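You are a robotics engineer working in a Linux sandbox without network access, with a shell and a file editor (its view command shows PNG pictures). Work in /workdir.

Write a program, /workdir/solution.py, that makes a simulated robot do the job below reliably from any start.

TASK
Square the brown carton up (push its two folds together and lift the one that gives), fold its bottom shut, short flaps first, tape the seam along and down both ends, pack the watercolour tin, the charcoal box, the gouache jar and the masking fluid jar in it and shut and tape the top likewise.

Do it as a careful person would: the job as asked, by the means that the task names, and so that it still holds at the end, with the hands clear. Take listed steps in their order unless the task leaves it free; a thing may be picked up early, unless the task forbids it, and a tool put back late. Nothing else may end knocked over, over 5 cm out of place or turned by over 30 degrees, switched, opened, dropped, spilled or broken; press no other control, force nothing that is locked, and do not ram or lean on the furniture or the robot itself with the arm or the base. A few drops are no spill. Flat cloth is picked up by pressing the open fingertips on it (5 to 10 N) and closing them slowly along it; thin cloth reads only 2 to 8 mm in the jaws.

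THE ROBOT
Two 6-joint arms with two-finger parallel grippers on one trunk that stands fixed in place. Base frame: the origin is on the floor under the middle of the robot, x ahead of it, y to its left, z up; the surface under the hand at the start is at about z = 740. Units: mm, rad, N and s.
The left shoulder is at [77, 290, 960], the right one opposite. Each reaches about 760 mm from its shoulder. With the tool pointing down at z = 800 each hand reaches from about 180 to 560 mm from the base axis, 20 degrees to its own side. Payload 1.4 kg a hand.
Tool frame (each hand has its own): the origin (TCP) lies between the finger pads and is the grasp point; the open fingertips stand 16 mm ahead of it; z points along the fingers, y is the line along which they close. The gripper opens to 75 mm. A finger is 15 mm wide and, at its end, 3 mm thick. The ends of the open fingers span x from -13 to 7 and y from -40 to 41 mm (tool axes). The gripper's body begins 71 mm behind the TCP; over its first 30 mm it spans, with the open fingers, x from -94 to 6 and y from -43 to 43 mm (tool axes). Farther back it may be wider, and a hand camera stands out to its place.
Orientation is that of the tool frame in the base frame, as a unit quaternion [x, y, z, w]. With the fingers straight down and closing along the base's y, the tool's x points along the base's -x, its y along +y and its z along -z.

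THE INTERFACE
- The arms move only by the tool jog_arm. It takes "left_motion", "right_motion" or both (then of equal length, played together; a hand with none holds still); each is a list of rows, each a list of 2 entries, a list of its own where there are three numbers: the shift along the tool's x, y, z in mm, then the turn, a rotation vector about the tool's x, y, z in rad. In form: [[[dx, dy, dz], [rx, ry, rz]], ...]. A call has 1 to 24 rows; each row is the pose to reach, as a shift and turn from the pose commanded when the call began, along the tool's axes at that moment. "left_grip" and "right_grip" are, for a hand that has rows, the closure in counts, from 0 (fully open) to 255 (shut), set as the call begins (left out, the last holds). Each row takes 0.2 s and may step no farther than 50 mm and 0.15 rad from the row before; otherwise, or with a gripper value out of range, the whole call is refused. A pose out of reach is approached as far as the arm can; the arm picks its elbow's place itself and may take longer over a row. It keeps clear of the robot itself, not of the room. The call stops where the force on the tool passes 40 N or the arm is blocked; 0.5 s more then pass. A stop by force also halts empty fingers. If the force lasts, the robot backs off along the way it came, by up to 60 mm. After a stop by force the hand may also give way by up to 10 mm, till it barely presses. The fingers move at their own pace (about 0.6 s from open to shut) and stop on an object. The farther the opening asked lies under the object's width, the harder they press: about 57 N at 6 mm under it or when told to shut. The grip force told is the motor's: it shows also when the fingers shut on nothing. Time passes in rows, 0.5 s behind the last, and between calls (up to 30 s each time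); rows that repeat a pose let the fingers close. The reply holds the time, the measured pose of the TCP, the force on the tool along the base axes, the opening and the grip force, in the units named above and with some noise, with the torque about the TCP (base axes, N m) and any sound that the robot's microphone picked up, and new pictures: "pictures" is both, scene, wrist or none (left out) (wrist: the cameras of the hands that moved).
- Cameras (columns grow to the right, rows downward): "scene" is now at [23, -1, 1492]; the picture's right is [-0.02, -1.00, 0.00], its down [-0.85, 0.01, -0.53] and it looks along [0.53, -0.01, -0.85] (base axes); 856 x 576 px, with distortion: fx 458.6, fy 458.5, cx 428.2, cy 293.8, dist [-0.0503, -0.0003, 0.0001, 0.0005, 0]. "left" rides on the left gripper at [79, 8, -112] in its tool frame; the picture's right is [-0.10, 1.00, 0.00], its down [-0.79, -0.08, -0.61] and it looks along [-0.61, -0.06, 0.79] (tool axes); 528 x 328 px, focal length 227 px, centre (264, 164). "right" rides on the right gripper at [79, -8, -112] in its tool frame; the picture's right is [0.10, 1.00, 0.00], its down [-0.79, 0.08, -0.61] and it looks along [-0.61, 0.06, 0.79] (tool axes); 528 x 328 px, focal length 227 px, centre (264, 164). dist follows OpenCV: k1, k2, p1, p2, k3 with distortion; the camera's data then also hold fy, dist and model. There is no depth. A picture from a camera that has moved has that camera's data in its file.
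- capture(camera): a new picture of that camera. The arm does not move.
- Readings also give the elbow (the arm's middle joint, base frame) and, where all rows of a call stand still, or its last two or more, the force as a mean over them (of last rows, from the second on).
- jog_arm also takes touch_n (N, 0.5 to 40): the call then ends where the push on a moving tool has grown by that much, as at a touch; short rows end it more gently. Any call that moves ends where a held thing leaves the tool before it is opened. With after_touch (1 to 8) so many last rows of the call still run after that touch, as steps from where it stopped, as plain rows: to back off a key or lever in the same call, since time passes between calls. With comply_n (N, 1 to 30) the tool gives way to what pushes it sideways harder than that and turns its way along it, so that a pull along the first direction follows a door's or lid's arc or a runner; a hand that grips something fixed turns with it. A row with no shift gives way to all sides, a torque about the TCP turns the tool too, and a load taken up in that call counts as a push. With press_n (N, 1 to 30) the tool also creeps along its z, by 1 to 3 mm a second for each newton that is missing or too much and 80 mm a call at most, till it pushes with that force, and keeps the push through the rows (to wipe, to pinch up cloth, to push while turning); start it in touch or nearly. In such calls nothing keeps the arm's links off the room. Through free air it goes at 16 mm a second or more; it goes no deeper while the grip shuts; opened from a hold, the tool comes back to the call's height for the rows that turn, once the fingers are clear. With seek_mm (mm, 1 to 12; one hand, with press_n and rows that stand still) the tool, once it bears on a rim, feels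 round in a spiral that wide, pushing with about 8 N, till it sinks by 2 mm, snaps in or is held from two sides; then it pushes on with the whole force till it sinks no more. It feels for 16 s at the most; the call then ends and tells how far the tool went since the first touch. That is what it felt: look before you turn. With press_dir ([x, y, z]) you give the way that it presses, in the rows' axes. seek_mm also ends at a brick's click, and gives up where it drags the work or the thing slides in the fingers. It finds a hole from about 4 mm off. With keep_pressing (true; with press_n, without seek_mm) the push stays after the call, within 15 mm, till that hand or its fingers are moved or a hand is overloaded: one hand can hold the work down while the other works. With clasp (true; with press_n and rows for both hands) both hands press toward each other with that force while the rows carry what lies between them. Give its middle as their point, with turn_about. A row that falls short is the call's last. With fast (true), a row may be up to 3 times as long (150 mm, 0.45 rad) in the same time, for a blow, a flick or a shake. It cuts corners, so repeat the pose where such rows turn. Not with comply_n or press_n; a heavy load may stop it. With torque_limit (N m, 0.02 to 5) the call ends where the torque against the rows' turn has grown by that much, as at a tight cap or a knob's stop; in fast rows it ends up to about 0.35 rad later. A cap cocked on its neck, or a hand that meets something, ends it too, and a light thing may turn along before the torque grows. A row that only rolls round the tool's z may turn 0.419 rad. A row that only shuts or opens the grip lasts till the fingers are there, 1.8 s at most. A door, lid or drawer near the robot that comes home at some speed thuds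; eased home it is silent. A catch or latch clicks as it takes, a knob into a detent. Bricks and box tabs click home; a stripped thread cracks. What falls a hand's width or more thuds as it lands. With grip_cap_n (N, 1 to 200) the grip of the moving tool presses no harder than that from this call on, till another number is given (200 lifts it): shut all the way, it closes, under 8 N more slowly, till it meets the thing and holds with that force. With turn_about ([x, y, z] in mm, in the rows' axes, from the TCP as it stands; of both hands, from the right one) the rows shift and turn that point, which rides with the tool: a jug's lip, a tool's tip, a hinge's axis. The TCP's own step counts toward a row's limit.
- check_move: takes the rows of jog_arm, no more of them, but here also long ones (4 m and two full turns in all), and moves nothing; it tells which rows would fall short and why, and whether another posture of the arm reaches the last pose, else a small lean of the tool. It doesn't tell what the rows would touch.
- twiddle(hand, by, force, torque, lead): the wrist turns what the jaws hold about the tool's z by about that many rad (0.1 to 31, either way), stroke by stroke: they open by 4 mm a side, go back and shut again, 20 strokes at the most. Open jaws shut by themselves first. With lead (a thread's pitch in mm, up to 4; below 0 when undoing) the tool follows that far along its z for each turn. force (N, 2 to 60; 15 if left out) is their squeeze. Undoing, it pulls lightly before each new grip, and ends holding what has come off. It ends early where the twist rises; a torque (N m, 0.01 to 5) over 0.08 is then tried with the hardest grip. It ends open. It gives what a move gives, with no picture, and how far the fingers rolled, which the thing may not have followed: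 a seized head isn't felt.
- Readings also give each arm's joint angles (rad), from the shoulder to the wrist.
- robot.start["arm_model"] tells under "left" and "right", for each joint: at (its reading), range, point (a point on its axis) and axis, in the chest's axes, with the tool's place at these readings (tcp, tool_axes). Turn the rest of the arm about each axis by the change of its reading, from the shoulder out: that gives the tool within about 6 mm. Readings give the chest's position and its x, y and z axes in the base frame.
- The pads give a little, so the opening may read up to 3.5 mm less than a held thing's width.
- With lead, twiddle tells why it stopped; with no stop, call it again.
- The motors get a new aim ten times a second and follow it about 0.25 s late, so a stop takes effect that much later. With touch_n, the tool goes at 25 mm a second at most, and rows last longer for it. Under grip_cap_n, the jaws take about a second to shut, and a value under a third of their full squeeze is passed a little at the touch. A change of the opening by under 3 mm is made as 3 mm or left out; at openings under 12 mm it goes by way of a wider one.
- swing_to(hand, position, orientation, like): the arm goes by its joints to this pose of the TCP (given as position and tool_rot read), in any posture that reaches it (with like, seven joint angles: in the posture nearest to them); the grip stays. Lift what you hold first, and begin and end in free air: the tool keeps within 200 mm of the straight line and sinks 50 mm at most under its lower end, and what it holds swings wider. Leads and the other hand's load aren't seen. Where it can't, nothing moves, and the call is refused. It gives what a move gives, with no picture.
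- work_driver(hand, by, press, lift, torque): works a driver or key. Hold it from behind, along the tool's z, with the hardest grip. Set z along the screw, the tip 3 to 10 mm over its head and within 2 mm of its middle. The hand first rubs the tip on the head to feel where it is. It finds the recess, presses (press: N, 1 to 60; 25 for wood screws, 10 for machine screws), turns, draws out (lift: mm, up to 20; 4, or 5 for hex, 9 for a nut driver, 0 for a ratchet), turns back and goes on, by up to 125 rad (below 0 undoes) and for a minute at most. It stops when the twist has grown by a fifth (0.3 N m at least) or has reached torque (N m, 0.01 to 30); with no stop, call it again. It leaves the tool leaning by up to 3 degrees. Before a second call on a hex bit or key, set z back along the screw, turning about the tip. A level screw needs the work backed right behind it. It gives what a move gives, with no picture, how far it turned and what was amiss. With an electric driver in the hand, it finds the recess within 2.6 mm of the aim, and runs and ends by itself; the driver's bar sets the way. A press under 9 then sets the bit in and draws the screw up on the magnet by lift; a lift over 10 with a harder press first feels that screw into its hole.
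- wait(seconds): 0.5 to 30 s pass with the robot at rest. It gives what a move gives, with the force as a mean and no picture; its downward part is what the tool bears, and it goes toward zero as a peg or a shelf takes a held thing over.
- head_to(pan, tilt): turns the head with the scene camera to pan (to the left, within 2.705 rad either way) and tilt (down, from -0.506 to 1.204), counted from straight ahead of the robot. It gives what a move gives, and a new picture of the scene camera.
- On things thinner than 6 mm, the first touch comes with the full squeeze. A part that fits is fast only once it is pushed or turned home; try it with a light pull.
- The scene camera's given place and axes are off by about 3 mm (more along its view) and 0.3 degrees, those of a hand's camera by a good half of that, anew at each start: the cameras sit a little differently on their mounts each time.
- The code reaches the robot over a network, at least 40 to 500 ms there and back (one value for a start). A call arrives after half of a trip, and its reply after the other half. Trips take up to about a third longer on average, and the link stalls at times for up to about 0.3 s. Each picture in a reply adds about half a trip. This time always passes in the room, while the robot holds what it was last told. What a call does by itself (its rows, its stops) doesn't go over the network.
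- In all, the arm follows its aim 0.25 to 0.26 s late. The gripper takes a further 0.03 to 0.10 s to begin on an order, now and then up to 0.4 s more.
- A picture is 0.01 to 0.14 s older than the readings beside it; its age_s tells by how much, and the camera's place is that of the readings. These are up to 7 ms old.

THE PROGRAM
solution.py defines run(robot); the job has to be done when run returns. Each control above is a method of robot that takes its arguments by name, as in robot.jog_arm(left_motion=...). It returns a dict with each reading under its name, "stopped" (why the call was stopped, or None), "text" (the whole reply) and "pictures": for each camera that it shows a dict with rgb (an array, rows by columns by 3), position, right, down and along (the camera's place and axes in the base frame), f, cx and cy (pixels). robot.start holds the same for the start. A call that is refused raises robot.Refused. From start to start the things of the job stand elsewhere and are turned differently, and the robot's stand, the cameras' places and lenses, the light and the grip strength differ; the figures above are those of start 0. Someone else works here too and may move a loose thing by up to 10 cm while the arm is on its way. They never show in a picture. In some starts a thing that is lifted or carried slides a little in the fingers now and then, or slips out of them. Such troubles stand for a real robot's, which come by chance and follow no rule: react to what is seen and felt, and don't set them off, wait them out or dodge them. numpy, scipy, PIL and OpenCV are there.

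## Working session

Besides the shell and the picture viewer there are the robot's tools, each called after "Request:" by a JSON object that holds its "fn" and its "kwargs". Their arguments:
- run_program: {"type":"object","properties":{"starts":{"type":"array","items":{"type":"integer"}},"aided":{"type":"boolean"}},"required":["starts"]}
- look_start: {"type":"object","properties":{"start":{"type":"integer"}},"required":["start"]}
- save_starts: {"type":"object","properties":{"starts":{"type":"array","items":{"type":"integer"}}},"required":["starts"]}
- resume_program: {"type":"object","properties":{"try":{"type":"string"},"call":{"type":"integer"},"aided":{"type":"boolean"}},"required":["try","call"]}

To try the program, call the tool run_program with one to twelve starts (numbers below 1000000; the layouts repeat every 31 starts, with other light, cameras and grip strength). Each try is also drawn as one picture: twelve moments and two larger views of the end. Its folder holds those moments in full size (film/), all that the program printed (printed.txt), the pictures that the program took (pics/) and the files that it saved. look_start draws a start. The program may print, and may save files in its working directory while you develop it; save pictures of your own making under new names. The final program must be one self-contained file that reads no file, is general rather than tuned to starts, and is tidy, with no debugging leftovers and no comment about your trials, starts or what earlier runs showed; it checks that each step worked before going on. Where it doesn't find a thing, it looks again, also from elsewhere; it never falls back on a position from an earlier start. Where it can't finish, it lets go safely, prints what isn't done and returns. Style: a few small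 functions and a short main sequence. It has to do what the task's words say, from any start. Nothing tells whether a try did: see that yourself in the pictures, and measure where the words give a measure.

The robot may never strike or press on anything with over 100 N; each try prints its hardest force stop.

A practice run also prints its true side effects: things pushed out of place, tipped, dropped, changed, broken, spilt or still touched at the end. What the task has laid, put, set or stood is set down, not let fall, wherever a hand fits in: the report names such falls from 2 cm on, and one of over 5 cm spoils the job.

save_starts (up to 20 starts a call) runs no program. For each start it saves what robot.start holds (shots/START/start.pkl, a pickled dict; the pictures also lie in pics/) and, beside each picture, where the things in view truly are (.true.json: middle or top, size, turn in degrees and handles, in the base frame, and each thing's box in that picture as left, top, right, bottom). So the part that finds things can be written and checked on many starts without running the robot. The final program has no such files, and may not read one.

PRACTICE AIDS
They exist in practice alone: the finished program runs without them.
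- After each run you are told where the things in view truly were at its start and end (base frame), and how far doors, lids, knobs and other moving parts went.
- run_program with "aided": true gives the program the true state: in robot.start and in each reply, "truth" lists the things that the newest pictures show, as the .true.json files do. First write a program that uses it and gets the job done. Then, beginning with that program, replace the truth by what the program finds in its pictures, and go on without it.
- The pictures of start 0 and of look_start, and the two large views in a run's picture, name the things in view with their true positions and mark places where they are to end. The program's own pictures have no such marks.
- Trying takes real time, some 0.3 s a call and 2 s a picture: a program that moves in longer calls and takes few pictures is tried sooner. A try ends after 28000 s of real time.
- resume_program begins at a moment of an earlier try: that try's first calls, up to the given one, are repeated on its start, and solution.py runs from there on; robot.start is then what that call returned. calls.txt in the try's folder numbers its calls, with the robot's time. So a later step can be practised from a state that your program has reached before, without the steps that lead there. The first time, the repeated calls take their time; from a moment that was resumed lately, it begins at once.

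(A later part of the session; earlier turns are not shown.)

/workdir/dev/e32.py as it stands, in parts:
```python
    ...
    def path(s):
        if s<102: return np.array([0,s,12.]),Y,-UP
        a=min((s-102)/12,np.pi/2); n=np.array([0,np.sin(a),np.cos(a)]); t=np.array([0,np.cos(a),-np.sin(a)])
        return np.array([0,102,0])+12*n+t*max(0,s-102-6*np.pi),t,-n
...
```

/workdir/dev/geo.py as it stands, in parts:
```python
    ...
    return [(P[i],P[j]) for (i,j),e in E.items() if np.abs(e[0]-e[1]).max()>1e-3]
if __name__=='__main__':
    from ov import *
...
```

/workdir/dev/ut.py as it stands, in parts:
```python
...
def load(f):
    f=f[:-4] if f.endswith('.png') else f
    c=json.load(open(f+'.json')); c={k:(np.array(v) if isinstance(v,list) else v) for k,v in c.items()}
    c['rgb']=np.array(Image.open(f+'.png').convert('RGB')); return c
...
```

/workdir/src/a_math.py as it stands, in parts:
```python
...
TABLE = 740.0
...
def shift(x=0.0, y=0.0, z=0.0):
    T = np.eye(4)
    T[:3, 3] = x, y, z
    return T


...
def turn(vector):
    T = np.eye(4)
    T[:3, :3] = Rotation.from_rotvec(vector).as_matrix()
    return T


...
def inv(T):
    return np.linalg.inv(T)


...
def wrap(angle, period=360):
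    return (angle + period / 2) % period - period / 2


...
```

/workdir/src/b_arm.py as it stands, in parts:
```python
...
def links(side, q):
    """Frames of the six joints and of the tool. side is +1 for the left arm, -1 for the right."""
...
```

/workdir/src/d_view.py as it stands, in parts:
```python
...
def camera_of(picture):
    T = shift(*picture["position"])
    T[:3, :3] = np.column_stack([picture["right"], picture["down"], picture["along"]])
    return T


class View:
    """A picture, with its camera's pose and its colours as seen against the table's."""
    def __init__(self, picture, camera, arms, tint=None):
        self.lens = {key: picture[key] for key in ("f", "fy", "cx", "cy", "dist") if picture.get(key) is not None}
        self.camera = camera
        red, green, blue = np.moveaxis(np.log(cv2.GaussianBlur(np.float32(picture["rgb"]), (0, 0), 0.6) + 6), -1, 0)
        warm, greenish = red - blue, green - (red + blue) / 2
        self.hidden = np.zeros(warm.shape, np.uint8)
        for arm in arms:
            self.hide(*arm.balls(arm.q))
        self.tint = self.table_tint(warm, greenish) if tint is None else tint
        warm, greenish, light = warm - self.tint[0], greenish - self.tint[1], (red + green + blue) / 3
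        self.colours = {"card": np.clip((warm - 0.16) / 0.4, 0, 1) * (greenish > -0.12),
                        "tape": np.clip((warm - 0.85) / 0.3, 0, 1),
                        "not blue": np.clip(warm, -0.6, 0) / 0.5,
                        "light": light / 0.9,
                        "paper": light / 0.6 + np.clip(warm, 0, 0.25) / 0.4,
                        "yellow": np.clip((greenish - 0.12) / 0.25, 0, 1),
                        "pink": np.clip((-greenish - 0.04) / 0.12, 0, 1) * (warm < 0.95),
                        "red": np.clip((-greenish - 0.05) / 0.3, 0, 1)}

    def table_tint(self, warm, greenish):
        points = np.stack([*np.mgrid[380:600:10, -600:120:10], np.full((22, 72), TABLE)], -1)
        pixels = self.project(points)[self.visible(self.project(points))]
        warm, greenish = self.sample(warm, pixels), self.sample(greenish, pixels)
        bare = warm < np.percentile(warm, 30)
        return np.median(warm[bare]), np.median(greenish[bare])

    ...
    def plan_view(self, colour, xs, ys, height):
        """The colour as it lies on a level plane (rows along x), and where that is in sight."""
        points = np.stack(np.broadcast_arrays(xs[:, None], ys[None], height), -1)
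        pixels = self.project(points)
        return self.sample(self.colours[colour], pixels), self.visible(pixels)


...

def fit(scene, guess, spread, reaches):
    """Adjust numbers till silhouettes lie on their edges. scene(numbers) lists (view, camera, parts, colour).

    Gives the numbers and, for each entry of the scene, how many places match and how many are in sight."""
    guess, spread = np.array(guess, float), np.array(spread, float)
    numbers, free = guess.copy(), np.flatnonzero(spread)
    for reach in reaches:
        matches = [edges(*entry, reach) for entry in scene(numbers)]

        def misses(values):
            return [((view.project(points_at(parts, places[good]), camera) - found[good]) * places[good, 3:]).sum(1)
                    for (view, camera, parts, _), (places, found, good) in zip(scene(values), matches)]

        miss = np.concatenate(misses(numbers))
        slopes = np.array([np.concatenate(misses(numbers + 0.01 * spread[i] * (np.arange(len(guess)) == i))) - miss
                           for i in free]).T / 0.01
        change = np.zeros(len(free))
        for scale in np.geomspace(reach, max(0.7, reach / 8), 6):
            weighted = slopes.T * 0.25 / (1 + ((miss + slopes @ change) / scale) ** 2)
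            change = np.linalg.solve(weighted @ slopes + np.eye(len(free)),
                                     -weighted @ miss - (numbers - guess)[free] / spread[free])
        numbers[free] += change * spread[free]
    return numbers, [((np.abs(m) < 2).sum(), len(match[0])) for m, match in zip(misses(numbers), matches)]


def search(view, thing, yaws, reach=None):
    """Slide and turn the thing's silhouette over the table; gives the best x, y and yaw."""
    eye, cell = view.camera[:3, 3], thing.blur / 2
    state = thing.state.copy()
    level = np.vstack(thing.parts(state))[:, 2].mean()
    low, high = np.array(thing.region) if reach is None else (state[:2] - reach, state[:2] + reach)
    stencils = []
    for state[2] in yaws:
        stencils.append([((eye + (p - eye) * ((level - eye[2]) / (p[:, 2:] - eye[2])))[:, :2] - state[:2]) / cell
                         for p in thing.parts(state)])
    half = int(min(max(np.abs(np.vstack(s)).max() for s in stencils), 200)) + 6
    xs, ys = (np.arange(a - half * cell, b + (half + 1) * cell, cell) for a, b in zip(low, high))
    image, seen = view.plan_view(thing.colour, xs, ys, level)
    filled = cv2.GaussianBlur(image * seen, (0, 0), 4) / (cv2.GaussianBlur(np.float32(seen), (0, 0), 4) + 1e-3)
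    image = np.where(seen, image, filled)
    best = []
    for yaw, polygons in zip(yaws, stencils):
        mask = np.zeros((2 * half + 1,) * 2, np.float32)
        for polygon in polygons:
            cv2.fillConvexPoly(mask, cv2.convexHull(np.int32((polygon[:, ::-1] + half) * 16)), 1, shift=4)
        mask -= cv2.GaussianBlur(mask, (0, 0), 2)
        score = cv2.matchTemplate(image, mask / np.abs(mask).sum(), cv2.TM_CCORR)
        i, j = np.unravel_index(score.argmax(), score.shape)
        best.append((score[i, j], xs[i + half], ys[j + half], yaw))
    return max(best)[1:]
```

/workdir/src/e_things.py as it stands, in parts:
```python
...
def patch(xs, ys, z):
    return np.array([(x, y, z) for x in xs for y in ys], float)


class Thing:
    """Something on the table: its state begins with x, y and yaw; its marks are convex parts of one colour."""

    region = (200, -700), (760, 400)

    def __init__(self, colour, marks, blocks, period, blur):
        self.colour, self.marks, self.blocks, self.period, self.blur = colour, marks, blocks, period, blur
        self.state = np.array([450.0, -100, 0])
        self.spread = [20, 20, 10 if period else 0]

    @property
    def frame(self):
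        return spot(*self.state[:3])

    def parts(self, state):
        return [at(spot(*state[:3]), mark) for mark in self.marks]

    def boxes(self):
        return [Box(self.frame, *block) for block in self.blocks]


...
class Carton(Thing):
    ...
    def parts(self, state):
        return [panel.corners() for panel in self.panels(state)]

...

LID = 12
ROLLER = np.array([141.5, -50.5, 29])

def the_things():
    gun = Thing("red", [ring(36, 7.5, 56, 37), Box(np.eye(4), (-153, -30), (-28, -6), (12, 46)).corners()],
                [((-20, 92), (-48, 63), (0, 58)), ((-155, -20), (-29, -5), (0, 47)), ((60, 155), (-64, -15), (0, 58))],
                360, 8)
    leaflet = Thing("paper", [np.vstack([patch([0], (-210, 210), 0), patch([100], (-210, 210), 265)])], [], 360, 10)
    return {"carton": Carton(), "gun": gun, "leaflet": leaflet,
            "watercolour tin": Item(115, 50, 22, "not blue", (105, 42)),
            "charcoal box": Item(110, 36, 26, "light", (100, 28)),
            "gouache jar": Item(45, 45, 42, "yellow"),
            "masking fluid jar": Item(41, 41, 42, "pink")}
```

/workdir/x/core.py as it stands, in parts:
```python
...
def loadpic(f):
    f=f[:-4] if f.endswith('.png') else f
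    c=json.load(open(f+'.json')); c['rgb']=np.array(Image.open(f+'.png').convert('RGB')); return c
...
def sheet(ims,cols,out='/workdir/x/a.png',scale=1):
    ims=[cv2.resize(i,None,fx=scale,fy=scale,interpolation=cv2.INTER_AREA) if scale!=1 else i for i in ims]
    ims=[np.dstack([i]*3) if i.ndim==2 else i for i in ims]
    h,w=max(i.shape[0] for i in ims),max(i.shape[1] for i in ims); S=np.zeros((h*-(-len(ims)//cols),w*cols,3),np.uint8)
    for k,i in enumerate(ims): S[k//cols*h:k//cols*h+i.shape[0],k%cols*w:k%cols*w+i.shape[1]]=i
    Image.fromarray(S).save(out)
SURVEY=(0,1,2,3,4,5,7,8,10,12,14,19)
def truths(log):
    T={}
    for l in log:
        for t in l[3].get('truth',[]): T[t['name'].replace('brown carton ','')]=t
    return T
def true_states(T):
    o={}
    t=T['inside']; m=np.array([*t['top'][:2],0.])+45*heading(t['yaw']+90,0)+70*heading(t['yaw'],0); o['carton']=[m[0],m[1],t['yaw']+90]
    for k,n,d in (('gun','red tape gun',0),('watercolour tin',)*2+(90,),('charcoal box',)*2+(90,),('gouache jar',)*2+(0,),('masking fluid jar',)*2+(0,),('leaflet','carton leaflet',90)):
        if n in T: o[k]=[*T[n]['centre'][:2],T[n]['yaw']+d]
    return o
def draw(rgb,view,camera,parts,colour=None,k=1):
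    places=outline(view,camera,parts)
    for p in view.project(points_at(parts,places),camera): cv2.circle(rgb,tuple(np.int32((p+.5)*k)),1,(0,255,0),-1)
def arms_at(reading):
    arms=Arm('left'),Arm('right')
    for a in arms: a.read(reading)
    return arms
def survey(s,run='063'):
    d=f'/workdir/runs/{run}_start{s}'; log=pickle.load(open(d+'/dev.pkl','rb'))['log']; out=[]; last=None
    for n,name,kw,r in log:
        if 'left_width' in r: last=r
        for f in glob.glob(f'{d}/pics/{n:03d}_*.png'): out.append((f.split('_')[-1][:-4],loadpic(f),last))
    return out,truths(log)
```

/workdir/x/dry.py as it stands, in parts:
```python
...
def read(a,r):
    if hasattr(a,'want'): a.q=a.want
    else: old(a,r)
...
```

View /workdir/x/a.png

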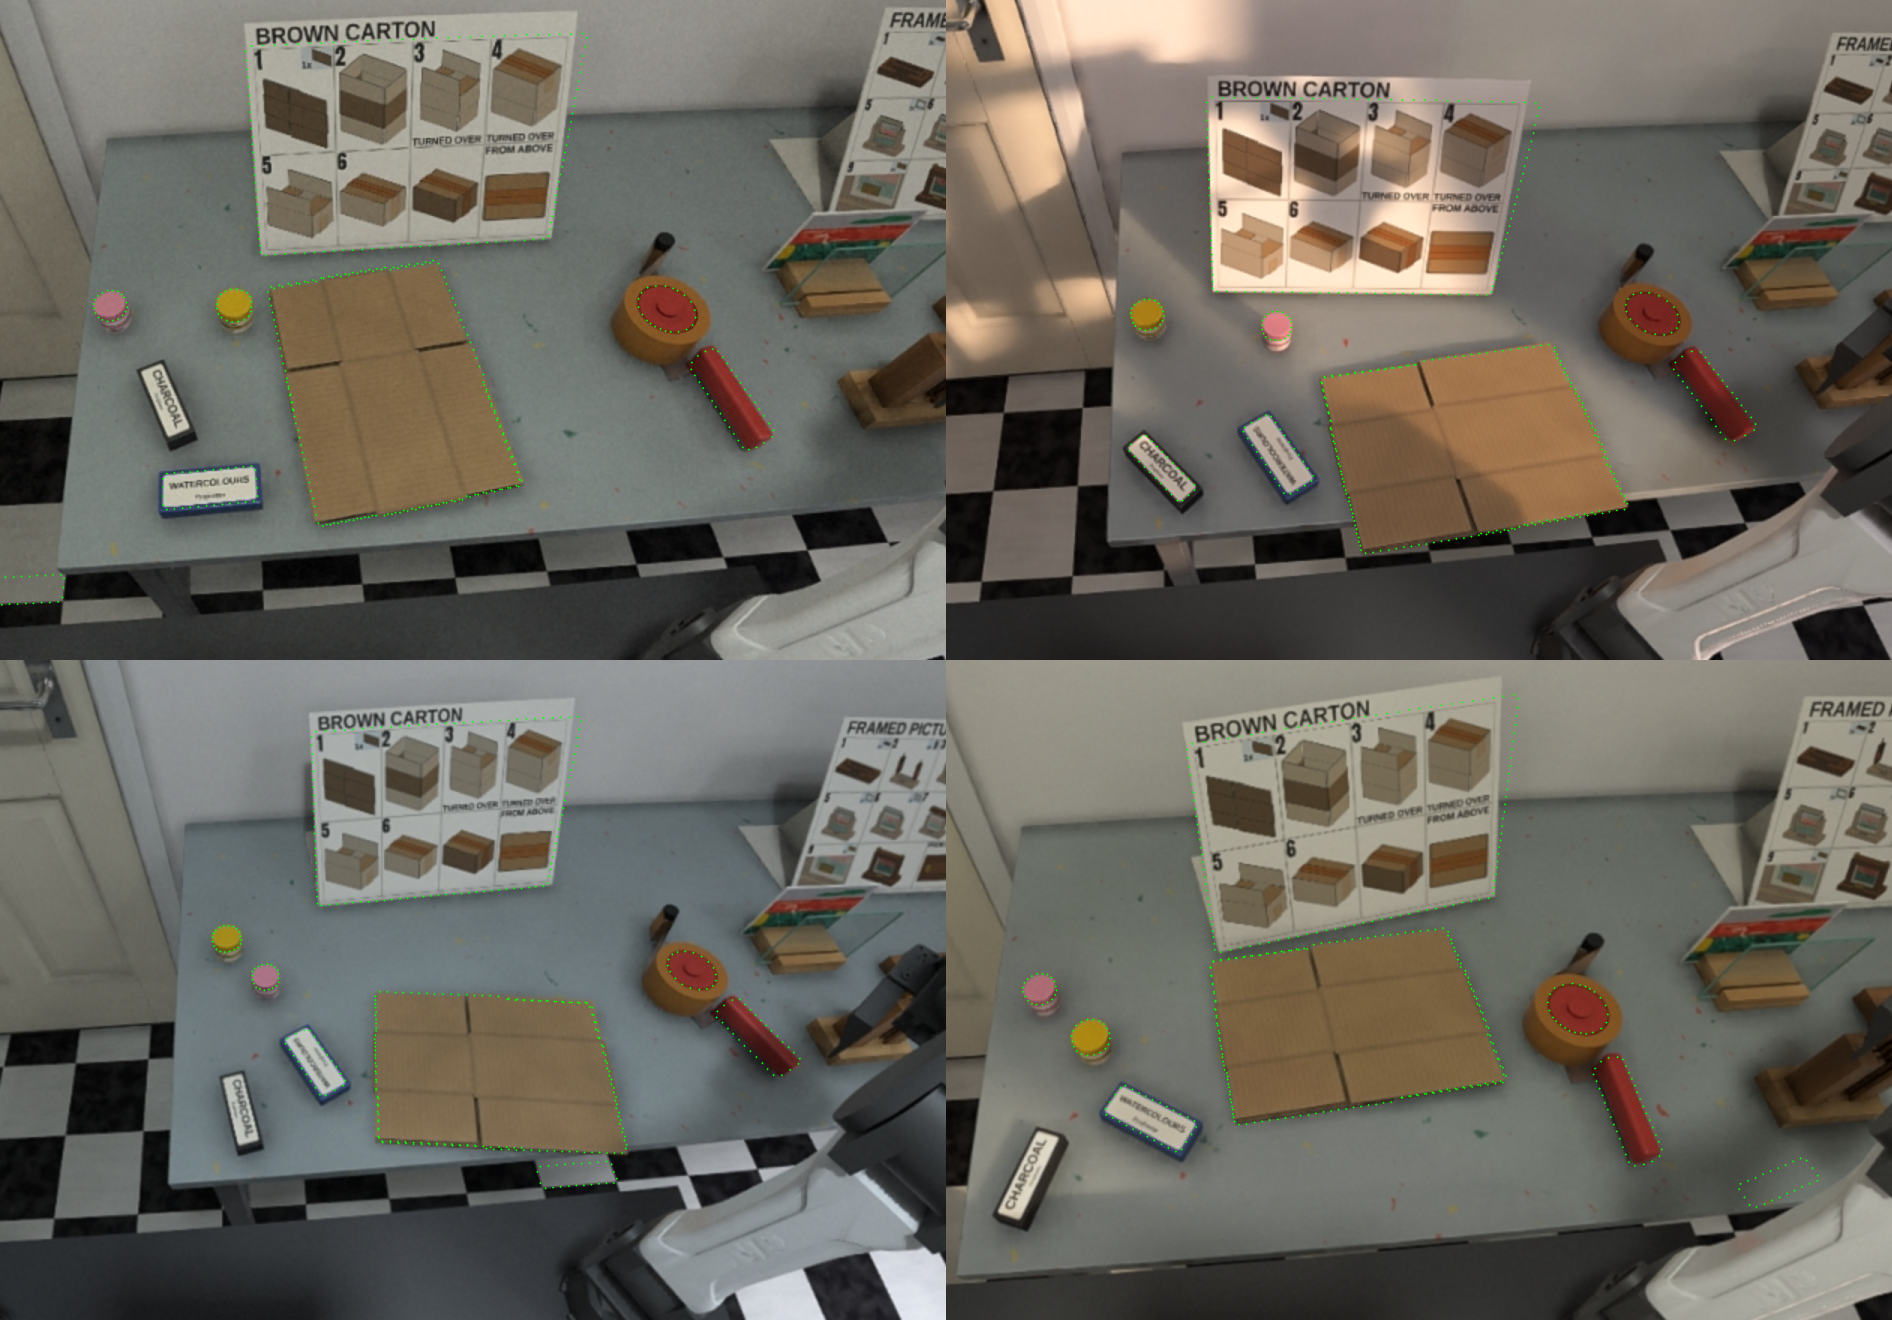

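```bash
cd /workdir/src; python3 - <<'E'
s=open('d_view.py').read()
s=s.replace('''        self.tint = self.table_tint(warm, greenish) if tint is None else tint
        warm, greenish, light = warm - self.tint[0], greenish - self.tint[1], (red + green + blue) / 3
''','''        self.tint = self.table_tint(warm, greenish) if tint is None else tint
        warm, greenish, light = warm - self.tint[0], greenish - self.tint[1], (red + green + blue) / 3
        light = light - np.median(light)
''')
s=s.replace('''"not blue": np.clip(warm, -0.6, 0) / 0.5,''','''"not blue": np.clip(warm, -0.6, 0.1) / 0.8 + light / 2,''')
s=s.replace('''def search(view, thing, yaws, reach=None):
    """Slide and turn the thing's silhouette over the table; gives the best x, y and yaw."""''','''def table_edges(view):
    """The x of the table's front edge and the y of its left edge."""
    def first_line(xs, ys, axis):
        maps = [view.plan_view(colour, xs, ys, TABLE)[0] for colour in ("light", "paper")]
        steps = sum(np.abs(np.take(m, range(3, m.shape[axis]), axis) - np.take(m, range(m.shape[axis] - 3), axis))
                    for m in maps)
        lines = np.percentile(steps, 35, axis=1 - axis)
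        first = np.argmax(lines > 0.12 + 2 * np.median(lines[:20]))
        return (xs, ys)[axis][first + 2 + lines[first:first + 4].argmax()]

    front = first_line(np.arange(440, 130, -2.0), np.arange(-640, 90, 5.0), 0)
    return front, first_line(np.arange(front + 20, front + 560, 5.0), np.arange(60, 480, 2.0), 1)


def search(view, thing, yaws, low, high):
    """Slide and turn the thing's silhouette between two corners on the table; gives the best x, y and yaw."""''')
s=s.replace('''    low, high = np.array(thing.region) if reach is None else (state[:2] - reach, state[:2] + reach)
''','')
open('d_view.py','w').write(s)
s=open('e_things.py').read()
s=s.replace("    region = (200, -700), (760, 400)\n\n","")
s=s.replace("patch([100], (-210, 210), 265)","patch([LEAN], (-210, 210), 265)").replace("LID = 12","LID = 12\nLEAN = 150")
open('e_things.py','w').write(s)
E
cd ../x; cat > v1.py <<'E'
from core import *
import time
ims=[]; out={}
for s in SURVEY:
    P,T=survey(s); tr=true_states(T); _,pic,r=P[0]
    t0=time.time()
    v=View(pic,camera_of(pic),arms_at(r)); th=the_things(); fx,ly=table_edges(v); o=f'{s:2d} {fx:.0f} {ly:.0f}'
    rgb=cv2.resize(pic['rgb'],None,fx=2,fy=2)
    for k,t in th.items():
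        lo,hi=(fx+15,-350),(fx+450,ly-15); yaws=np.arange(0,t.period or 1,4)
        if k=='leaflet': t.state[:2]=650,-200; lo,hi=(fx+280,-450),(850,0); yaws=np.arange(-20,21,2)
        if k=='gun': t.state[1]=-500; lo,hi=(fx+50,-750),(fx+400,-300)
        t.state[:3]=search(v,t,yaws,lo,hi)
        t.state,q=fit(lambda x:[(v,v.camera,t.parts(x),t.colour)],t.state,t.spread,(6,4,3))
        e=t.state[:3]-tr.get(k,[np.nan]*3); e[2]=wrap(e[2],t.period) if t.period else 0
        o+=' | %s %4.0f%4.0f%4.0f %d/%d'%(k[:3],*e,*q[0])
        draw(rgb,v,v.camera,t.parts(t.state),k=2)
    print(o); ims.append(rgb[120:1000,450:1712])
sheet([ims[i] for i in (0,3,6,11)],2,scale=.75)
E
python3 v1.py
```

```text
 0 242 248 | car   -3  -5   1 159/172 | gun   -4  -4   2 54/56 | lea  nan nan nan 71/120 | wat   -3  -3   0 32/32 | cha   -3  -4  -1 24/24 | gou   -2  -4   0 20/20 | mas   -1  -3   0 17/20
 1 248 306 | car    4  -2   2 157/179 | gun    7  -5   1 47/48 | lea -105   3   7 49/118 | wat    4   0   0 26/26 | cha    6   0  -0 21/21 | gou    4   1   0 20/20 | mas    7   1   0 18/20
 2 198 200 | car    1  -3   0 191/191 | gun    2  -1   1 52/53 | lea  -92  -4  -1 75/120 | wat    1  -1   0 31/31 | cha    1  -1  -0 32/32 | gou    1  -2   0 20/20 | mas    2  -1   0 19/20
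 3 204 150 | car    0  -4  -0 171/185 | gun    3   1   2 44/49 | lea  -94   8   1 91/118 | wat    0  -3  -0 28/28 | cha   -0  -3   0 25/25 | gou   -1  -2   0 20/20 | mas    1  -2   0 18/20
 4 292 152 | car   -5   3   0 146/157 | gun   -8  13   1 45/46 | lea -102   3  -0 66/113 | wat   -4   2  -1 25/25 | cha   -8   2  -0 20/20 | gou   -5   0   0 20/20 | mas   -6   1   0 17/20
 5 192 148 | car   -7  -1  -1 187/192 | gun   -8   7   0 49/60 | lea -101   5  -0 77/120 | wat   -5  -2  -1 31/31 | cha   -7  -4  -0 24/24 | gou   -5  -1   0 20/20 | mas   -5  -0   0 20/20
 7 246 152 | car    2  -3   1 160/163 | gun    3  -1   1 44/47 | lea  -86  -5  -1 56/110 | wat    3   0  -1 24/24 | cha    3   1   0 22/22 | gou    7   1   0 20/20 | mas    7   0   0 18/20
 8 352 152 | car    6   1   2 157/170 | gun    8   5   1 48/49 | lea  -86  -5  -0 71/119 | wat    3   0   1 28/28 | cha    3  -0  -0 24/24 | gou    4   1   0 20/20 | mas    5   1   0 19/20
10 242 304 | car   -3  -2  -0 187/187 | gun   -4  -1   0 49/52 | lea  -96  -2  -0 74/120 | wat   -2  -1  -0 28/28 | cha   -2   0  -1 29/29 | gou   -1  -2   0 20/20 | mas    1  -2   0 19/20
12 194 204 | car   -3   3  -0 188/188 | gun   -5   8   1 53/60 | lea  -96  -3  -1 69/120 | wat   -2   2  -1 30/30 | cha   -1   2   0 31/31 | gou   -2   2   0 20/20 | mas   -1   2   0 19/20
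14 296 256 | car    1   2   2 164/172 | gun    0   7   1 42/45 | lea  -98  10   1 57/118 | wat   -2   2   0 27/27 | cha   -2   2   0 18/18 | gou   -1   3   0 20/20 | mas    1   3   0 16/20
19 192 296 | car   -7  -2   0 171/173 | gun   -6   4   1 49/59 | lea -101 -18  -0 57/119 | wat   -6  -4  -1 30/30 | cha   -6  -5  -0 30/30 | gou   -7  -5   0 20/20 | mas   -6  -5   0 15/20
```

```bash
cd /workdir/x; cat > v2.py <<'E'
from core import *
import time
def first(pic,r):
    v=View(pic,camera_of(pic),arms_at(r)); th=the_things(); fx,ly=table_edges(v)
    del th['leaflet']
    for k,t in th.items():
        lo,hi=(fx+15,-350),(fx+450,ly-15); yaws=np.arange(0,t.period or 1,4)
        if k=='gun': t.state[1]=-500; lo,hi=(fx+50,-750),(fx+400,-300)
        if k=='carton': yaws=np.arange(-110,70,4)
        t.state[:3]=search(v,t,yaws,lo,hi)
        t.state,q=fit(lambda x:[(v,v.camera,t.parts(x),t.colour)],t.state,t.spread,(6,4,3))
    return v,th
def six(x): return shift(*x[:3])@turn(x[3:6])
def calib(s,verbose=False):
    P,T=survey(s); tr=true_states(T); _,pic,r=P[0]
    head,th=first(pic,r); shots=[]; tint={}
    for name,pic,r in P[1:]:
        arms=arms_at(r); a=arms[name=='right']; v=View(pic,camera_of(pic),arms,tint.get(name)); tint[name]=v.tint
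        shots.append((v,a,inv(links(a.side,a.q)[-1])@v.camera))
    things=list(th.values())
    def scene(x,n):
        cams=[(head,head.camera@six(x[:6]))]
        for v,a,mount in shots:
            y=x[6:21] if a.side==1 else x[21:36]
            cams.append((v,shift(*y[6:9])@links(a.side,a.q+y[:6])[-1]@mount@six(y[9:])))
        parts=[t.parts(np.r_[x[36+3*i:39+3*i],t.state[3:]]) for i,t in enumerate(things[:n])]
        return [(v,c,p,t.colour) for v,c in cams for p,t in zip(parts,things)]
    arm=[.03]*6+[7,7,2]+[1.5]*3+[.003]*3
    x0=np.r_[np.zeros(36),np.concatenate([t.state[:3] for t in things])]
    sp=np.r_[[3,3,4,.005,.005,.005],arm,arm,np.concatenate([t.spread[:3] for t in things])]
    t0=time.time()
    x,q=fit(lambda x:scene(x,1),x0,sp*(np.arange(len(sp))<39),(36,24,16,10,6))
    x,q=fit2(lambda x:scene(x,9),x0,sp,(8,5,3,3),x)
    q=np.array(q).reshape(15,-1,2)
    o=f'{s:2d} {time.time()-t0:.0f}s'
    for i,k in enumerate(th):
        e=x[36+3*i:39+3*i]-tr[k]; e[2]=wrap(e[2],th[k].period) if th[k].period else 0
        o+=' | %s %5.1f%5.1f%5.1f %d/%d'%(k[:3],*e,*q[:,i].sum(0))
    print(o); 
    if verbose:
        for y in (x[6:21],x[21:36]): print('      off',(y[:6]*1e3).round(),'base',y[6:9].round(1),'mount',y[9:12].round(1),(y[12:]*1e3).round(1))
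    return scene(x,9),x,th,tr,head,shots,P
src=open('/workdir/src/d_view.py').read(); src=src[src.index('def fit('):src.index('def table_edges')].replace('def fit(scene, guess, spread, reaches)','def fit2(scene, guess, spread, reaches, start)').replace('guess.copy()','start.copy()'); exec(src)
if __name__=='__main__':
    R={}
    for s in SURVEY:
        sc,x,th,tr,head,shots,P=calib(s,True); R[s]=x
        if s==3:
            ims=[]
            for i in range(1,15,2)[:4]+range(0) if 0 else (1,2,5,6,9,10):
                rgb=cv2.resize(P[i][1]['rgb'],None,fx=2,fy=2)
                for e in sc[6*i:6*i+6]: draw(rgb,*e,k=2)
                ims.append(rgb)
            sheet(ims,2,scale=.9)
    pickle.dump(R,open('cal.pkl','wb'))
E
python3 v2.py
```

```text
Traceback (most recent call last):
  File "/workdir/x/v2.py", line 47, in <module>
    sc,x,th,tr,head,shots,P=calib(s,True); R[s]=x
                            ~~~~~^^^^^^^^
  File "/workdir/x/v2.py", line 34, in calib
    q=np.array(q).reshape(15,-1,2)
ValueError: cannot reshape array of size 156 into shape (15,newaxis,2)
```

View /workdir/x/a.png

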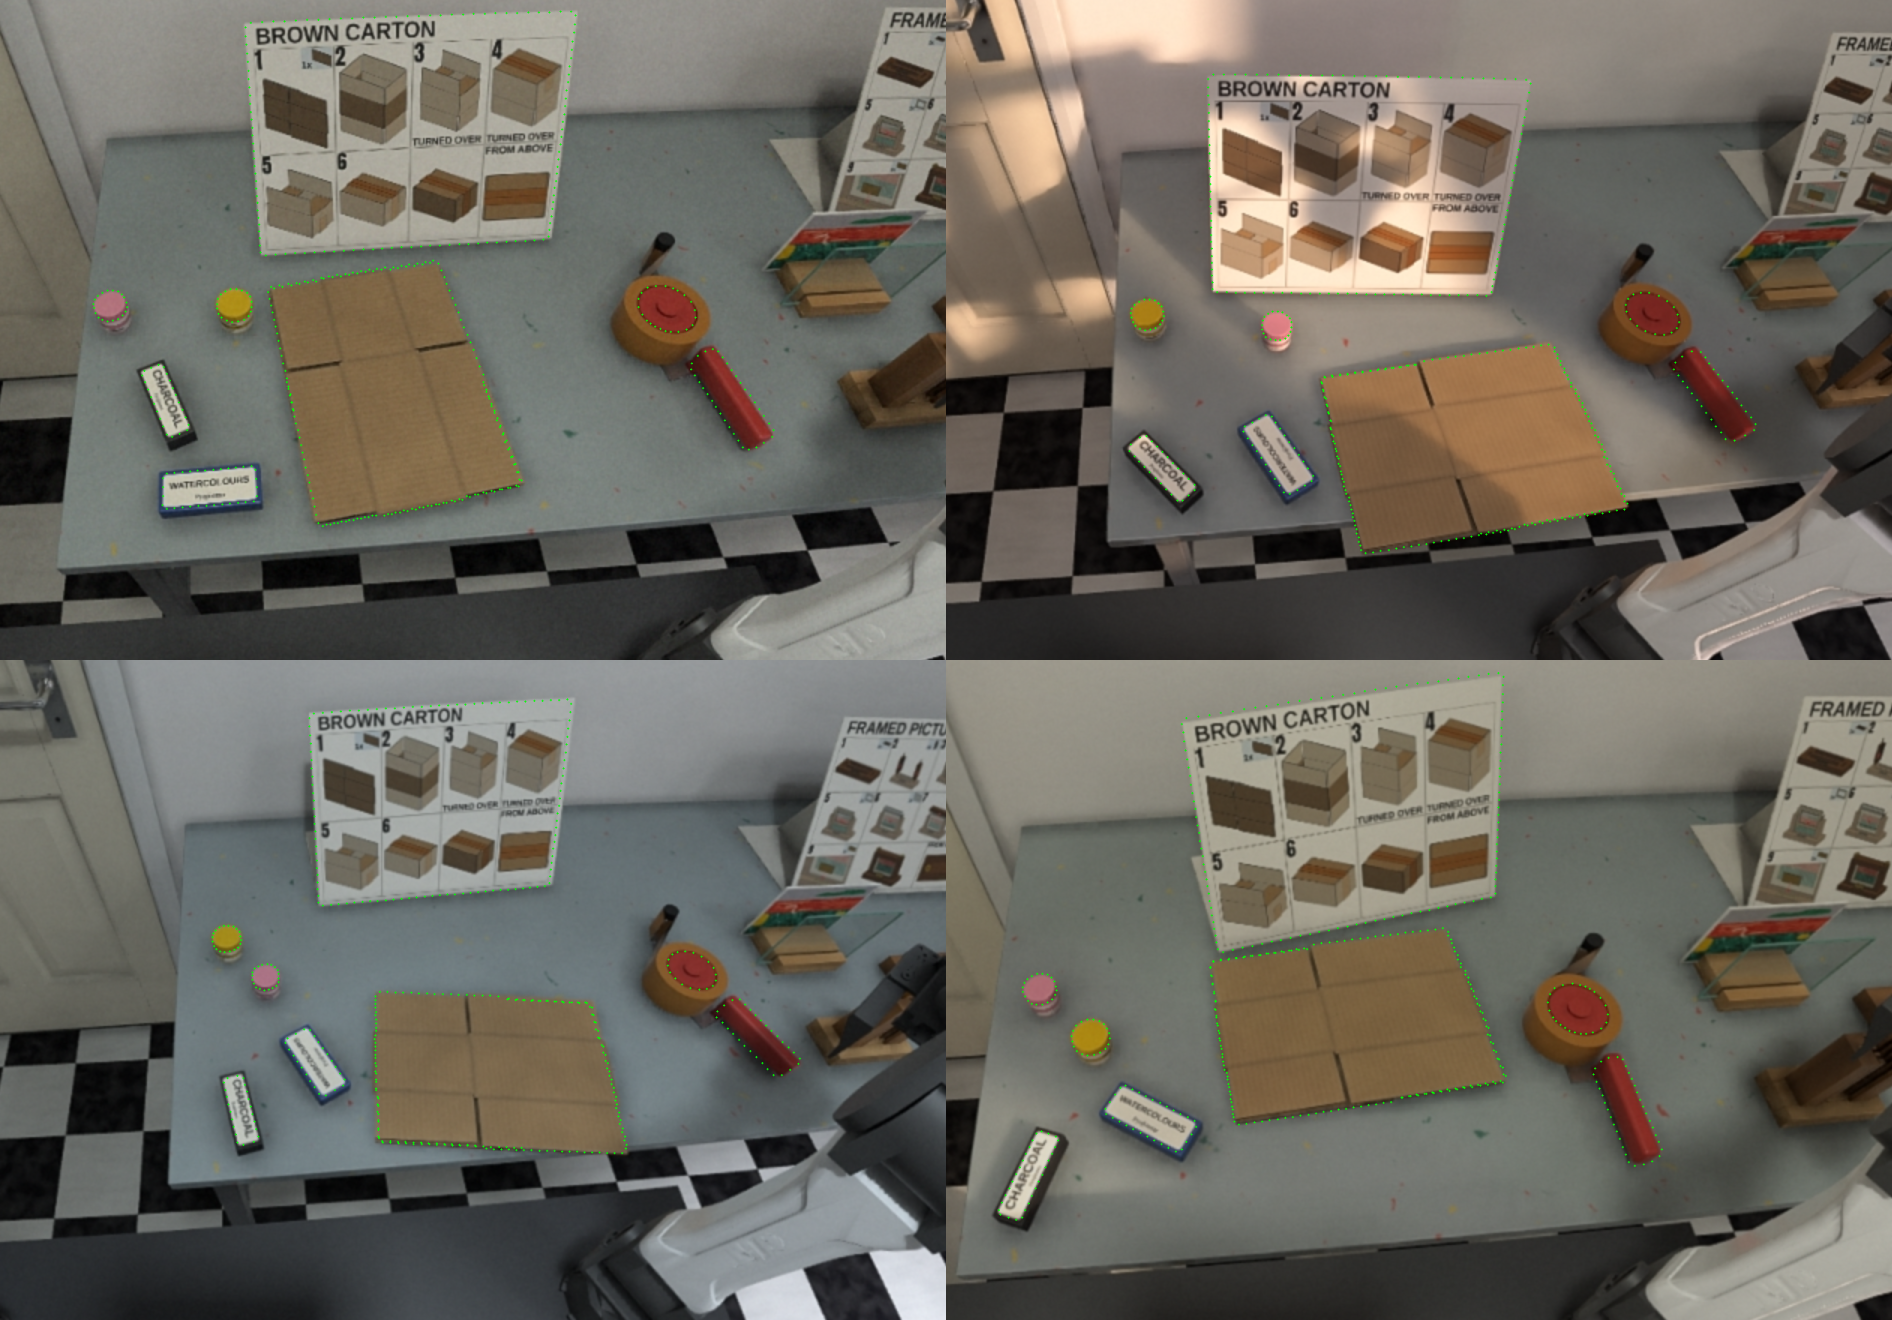

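```bash
cd /workdir/x; ls ../runs/063_start0/pics/*.png | xargs -n1 basename | tr '\n' ' '; cat ../runs/063_start0/calls.txt | tr '\n' ';'; python3 -c "
from core import *
print([(l[0],l[1]) for l in pickle.load(open('/workdir/runs/063_start0/dev.pkl','rb'))['log']])"
```

```text
000_left.png 000_right.png 000_scene.png 002_scene.png 006_left.png 007_right.png 011_left.png 012_right.png 016_left.png 017_right.png 020_left.png 021_right.png 026_left.png 027_right.png 032_left.png 033_right.png 037_left.png 038_right.png 1 3.8 s jog_arm;2 4.9 s head_to;3 10.2 s jog_arm;4 11.2 s jog_arm;5 11.2 s capture;6 11.3 s capture;7 15.8 s jog_arm;8 16.8 s jog_arm;9 16.8 s capture;10 16.9 s capture;11 20.6 s jog_arm;12 21.7 s jog_arm;13 21.8 s capture;14 21.8 s capture;15 25.5 s jog_arm;16 26.5 s jog_arm;17 26.5 s capture;18 26.6 s capture;19 32.0 s jog_arm;20 34.0 s jog_arm;21 35.0 s jog_arm;22 35.0 s capture;23 35.1 s capture;24 40.6 s jog_arm;25 43.3 s jog_arm;26 44.3 s jog_arm;27 44.4 s capture;28 44.5 s capture;29 46.3 s jog_arm;30 47.3 s jog_arm;31 47.3 s capture;32 47.4 s capture;33 53.0 s jog_arm;34 57.8 s jog_arm;[(1, 'jog_arm'), (2, 'head_to'), (3, 'jog_arm'), (4, 'jog_arm'), (5, 'capture'), (6, 'capture'), (7, 'jog_arm'), (8, 'jog_arm'), (9, 'capture'), (10, 'capture'), (11, 'jog_arm'), (12, 'jog_arm'), (13, 'capture'), (14, 'capture'), (15, 'jog_arm'), (16, 'jog_arm'), (17, 'capture'), (18, 'capture'), (19, 'jog_arm'), (20, 'jog_arm'), (21, 'jog_arm'), (22, 'capture'), (23, 'capture'), (24, 'jog_arm'), (25, 'jog_arm'), (26, 'jog_arm'), (27, 'capture'), (28, 'capture'), (29, 'jog_arm'), (30, 'jog_arm'), (31, 'capture'), (32, 'capture'), (33, 'jog_arm'), (34, 'jog_arm')]
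```

```bash
cd /workdir/x; python3 - <<'E'
s=open('core.py').read()
s=s[:s.index('def survey')]+'''def pictures(d):
    log=pickle.load(open(d+'/dev.pkl','rb'))['log']; out=[]; last=None
    F=[f for f in sorted(glob.glob(d+'/pics/*.png'),key=lambda f:int(os.path.basename(f).split('_')[0])) if not os.path.basename(f).startswith('000')]
    for n,name,kw,r in log:
        if 'left_width' in r: last=r
        if name in ('capture','head_to'):
            f=F.pop(0); assert f.endswith(kw.get('camera','scene')+'.png'),(f,kw); out.append((n,kw.get('camera','scene'),f,last,r))
    return out,log
def survey(s,run='063'):
    P,log=pictures(f'/workdir/runs/{run}_start{s}')
    return [(c,loadpic(f),last) for n,c,f,last,r in P],truths(log)
'''
open('core.py','w').write(s)
E
rm a.png; python3 v2.py
```

```text
 0 2s | car   1.6 -4.9 -0.1 2043/2077 | gun   1.2 -5.0  2.1 122/140 | wat   1.5 -3.7 -0.3 327/359 | cha   1.8 -3.2 -0.4 230/248 | gou   2.6 -4.8  0.0 188/198 | mas   5.1 -4.1  0.0 33/36
      off [ -3.  -8.   5. -54. -29. -16.] base [-9.7 -1.1  1.7] mount [0.2 0.6 0.1] [-0.2 -2.2 -1.6]
      off [-32.  -3.  12. -29. -22.  -7.] base [-6.   1.6  2. ] mount [-1.4 -0.2  0.3] [1.5 1.3 1.8]
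 1 2s | car   1.0  0.5  0.2 2000/2040 | gun   2.0  1.5  2.4 192/197 | wat   0.8  0.9 -0.2 160/257 | cha   1.4  0.2  1.3 62/90 | gou   1.2  2.0  0.0 66/70 | mas   0.7  0.7  0.0 94/152
      off [-5. -9. 14. 15. 30. -8.] base [ 2.7 -3.6  1.2] mount [ 1.4  0.6 -0.3] [-0.1  2.3  1. ]
      off [ 2. -5. -2. 11. 29. 28.] base [ 0.9  1.1 -1.6] mount [ 0.6 -1.  -0.2] [-1.8 -0.7 -0.6]
 2 2s | car  -0.8 -3.1  0.4 1579/1628 | gun   0.4 -0.7  1.2 112/126 | wat  -0.9 -0.7 -0.4 193/281 | cha  -1.2 -1.8 -0.4 173/214 | gou  -0.9 -2.3  0.0 134/161 | mas  -3.1 -2.9  0.0 55/57
      off [-14.   4.  -2.  41. -26.  -4.] base [ 5.3 -0.4 -1.7] mount [ 0.3  1.5 -0.1] [1.7 0.7 0.4]
      off [  2.   5.   2.  -9.  14. -45.] base [-0.4 -0.8  0.9] mount [-0.1  1.5 -0.5] [-1.7  0.6 -0.1]
 3 2s | car  -3.2 -3.7  0.1 1503/1728 | gun  -1.5  0.7  2.9 173/203 | wat  -4.1 -1.7  0.1 300/303 | cha  -4.2 -2.4  0.2 229/236 | gou  -4.4 -1.8  0.0 40/40 | mas  -3.6 -2.2  0.0 164/196
      off [-6.  1. -3. 65. -3. 13.] base [7.  2.4 0.1] mount [-1.   0.7 -0. ] [-0.8  0.2  0.7]
      off [ 15.  -7.  23. -13.  28.  26.] base [ 4.6 -4.5  2.2] mount [-0.1  0.5 -4.1] [-3.4 -0.   0.4]
 4 2s | car  -2.0 -1.3 -0.2 1520/1600 | gun  -2.0  0.9  2.5 148/176 | wat  -1.3  0.8  0.3 271/287 | cha  -2.2 -0.1  0.1 225/234 | gou   0.7  1.5  0.0 57/57 | mas  -1.1 -0.5  0.0 117/148
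      off [-13.  -0.  13.  24. -17. -25.] base [ 2.  -3.   0.8] mount [ 0.9 -0.3 -0.4] [-1.6  2.8  1.9]
      off [-7. -8. 25.  8.  2. 71.] base [ 6.1 -1.1  2.3] mount [-0.6  0.7  0.3] [ 0.2 -0.1  1.2]
 5 2s | car  -6.2 -6.5 -0.8 1612/1675 | gun  -7.2 -4.0  0.5 185/207 | wat  -4.1 -1.6 -0.8 230/275 | cha  -5.0 -5.8 -0.2 114/123 | gou  -3.7 -3.5  0.0 164/169 | mas  -3.7 -3.4  0.0 177/190
      off [  2.  -0.  -1. -13. -23. -40.] base [-6.2  0.9 -0.7] mount [-0.5  1.6  0.4] [-3.4 -0.5  0.5]
      off [-23.   3.  20.  40. -25.  77.] base [13.1 -4.6  0.7] mount [-2.   0.8 -2.9] [-3.9 -2.4  0.5]
 7 2s | car   0.3 -1.7 -0.8 1672/1749 | gun   1.4 -0.9  2.2 153/182 | wat   2.0 -0.3 -0.6 277/301 | cha   2.2  1.9  0.3 261/287 | gou   3.3  0.2  0.0 84/86 | mas   2.2  0.2  0.0 53/65
      off [  5. -10.   9.  -4.  19. -20.] base [ 2.5 -0.9  0.8] mount [ 0.3  0.8 -0.3] [-1.1  2.7  2.1]
      off [  5. -11.  26. -43. -11. -66.] base [ 0.2 -1.2  1.4] mount [-2.4  0.6 -0.4] [-0.9  3.2  3.1]
 8 2s | car   1.8 -1.2  0.3 1743/1851 | gun   6.2  0.6  2.8 118/144 | wat  -0.1  0.3  0.4 250/300 | cha  -0.8  1.0 -0.5 195/247 | gou   1.4  0.2  0.0 189/197 | mas   1.1 -0.0  0.0 113/153
      off [ 6. -6.  9. 19. 42. 49.] base [ 1.9 -1.3  1.1] mount [-1.9  0.8  1. ] [-2.4 -1.2 -0.4]
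      off [ -5. -16.  31.   1.  -5. -79.] base [10.2  0.2  2.2] mount [-0.4  0.6  2. ] [ 2.3  0.6 -0.3]
10 2s | car   2.5 -0.5 -0.2 1719/1795 | gun   1.2  0.3  1.3 206/212 | wat   4.2  1.1  0.1 171/222 | cha   3.8  2.6 -0.1 192/223 | gou   3.6 -0.5  0.0 100/128 | mas   6.7  0.1  0.0 52/59
      off [ -4.  14.  -5. -35.   7. -32.] base [-7.3  1.1  3.9] mount [-0.1  0.4 -1.1] [-2.1  3.   2.8]
      off [-15.  -2.   7. -64. -56.  15.] base [-8.4 -6.4  1.3] mount [1.2 0.7 0.8] [-1.2  0.2 -0.4]
12 2s | car  -6.2 -1.4  0.1 1665/1776 | gun  -8.0 -1.4  2.4 130/162 | wat  -4.5  0.2 -1.1 293/355 | cha  -4.2  1.3  0.2 167/181 | gou  -4.8 -1.3  0.0 72/82 | mas  -3.2 -0.7  0.0 45/46
      off [  6.   0.   6. -32.   8. -94.] base [-7.9 -4.2  2.1] mount [-1.4  0.7 -1.5] [-4.8 -0.   2.1]
      off [-12. -15.  39.  67. -10. -68.] base [21.9  1.2 -0.3] mount [-0.7  1.2  0.5] [-1.4  0.3 -0.2]
14 2s | car  -1.9  0.2  0.2 1739/1865 | gun  -1.4  1.1  1.7 165/172 | wat  -1.1  2.1 -0.6 259/276 | cha  -1.0  0.2 -0.6 185/203 | gou  -0.4  2.1  0.0 20/24 | mas  -1.7  3.6  0.0 42/55
      off [  6. -12.  17. -26.  30.  -5.] base [-7.6 -2.4  2.6] mount [-0.7 -1.4 -0.3] [-1.2 -0.6 -0.1]
      off [  8.  -9.  34.  46.  12. -44.] base [19.5  1.3  1.3] mount [-1.  -2.   0.7] [-1.2 -0.2 -0. ]
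19 3s | car  -1.0 -4.9 -0.0 1827/1938 | gun  -0.8 -3.4  1.4 181/229 | wat  -1.1 -3.6 -0.7 271/325 | cha  -0.2 -3.7  0.4 87/107 | gou   1.1 -4.4  0.0 140/151 | mas   3.1 -4.9  0.0 36/63
      off [ -4.  -1.  12. -53. -15.  40.] base [-11.1   0.5   5.4] mount [-0.3  1.4 -0.4] [-0.7 -0.7 -0.9]
      off [-8. -3. 11. 32.  2.  5.] base [ 8.8 -1.9  0.1] mount [-2.1  0.6 -0.4] [-1. -3. -1.]
```

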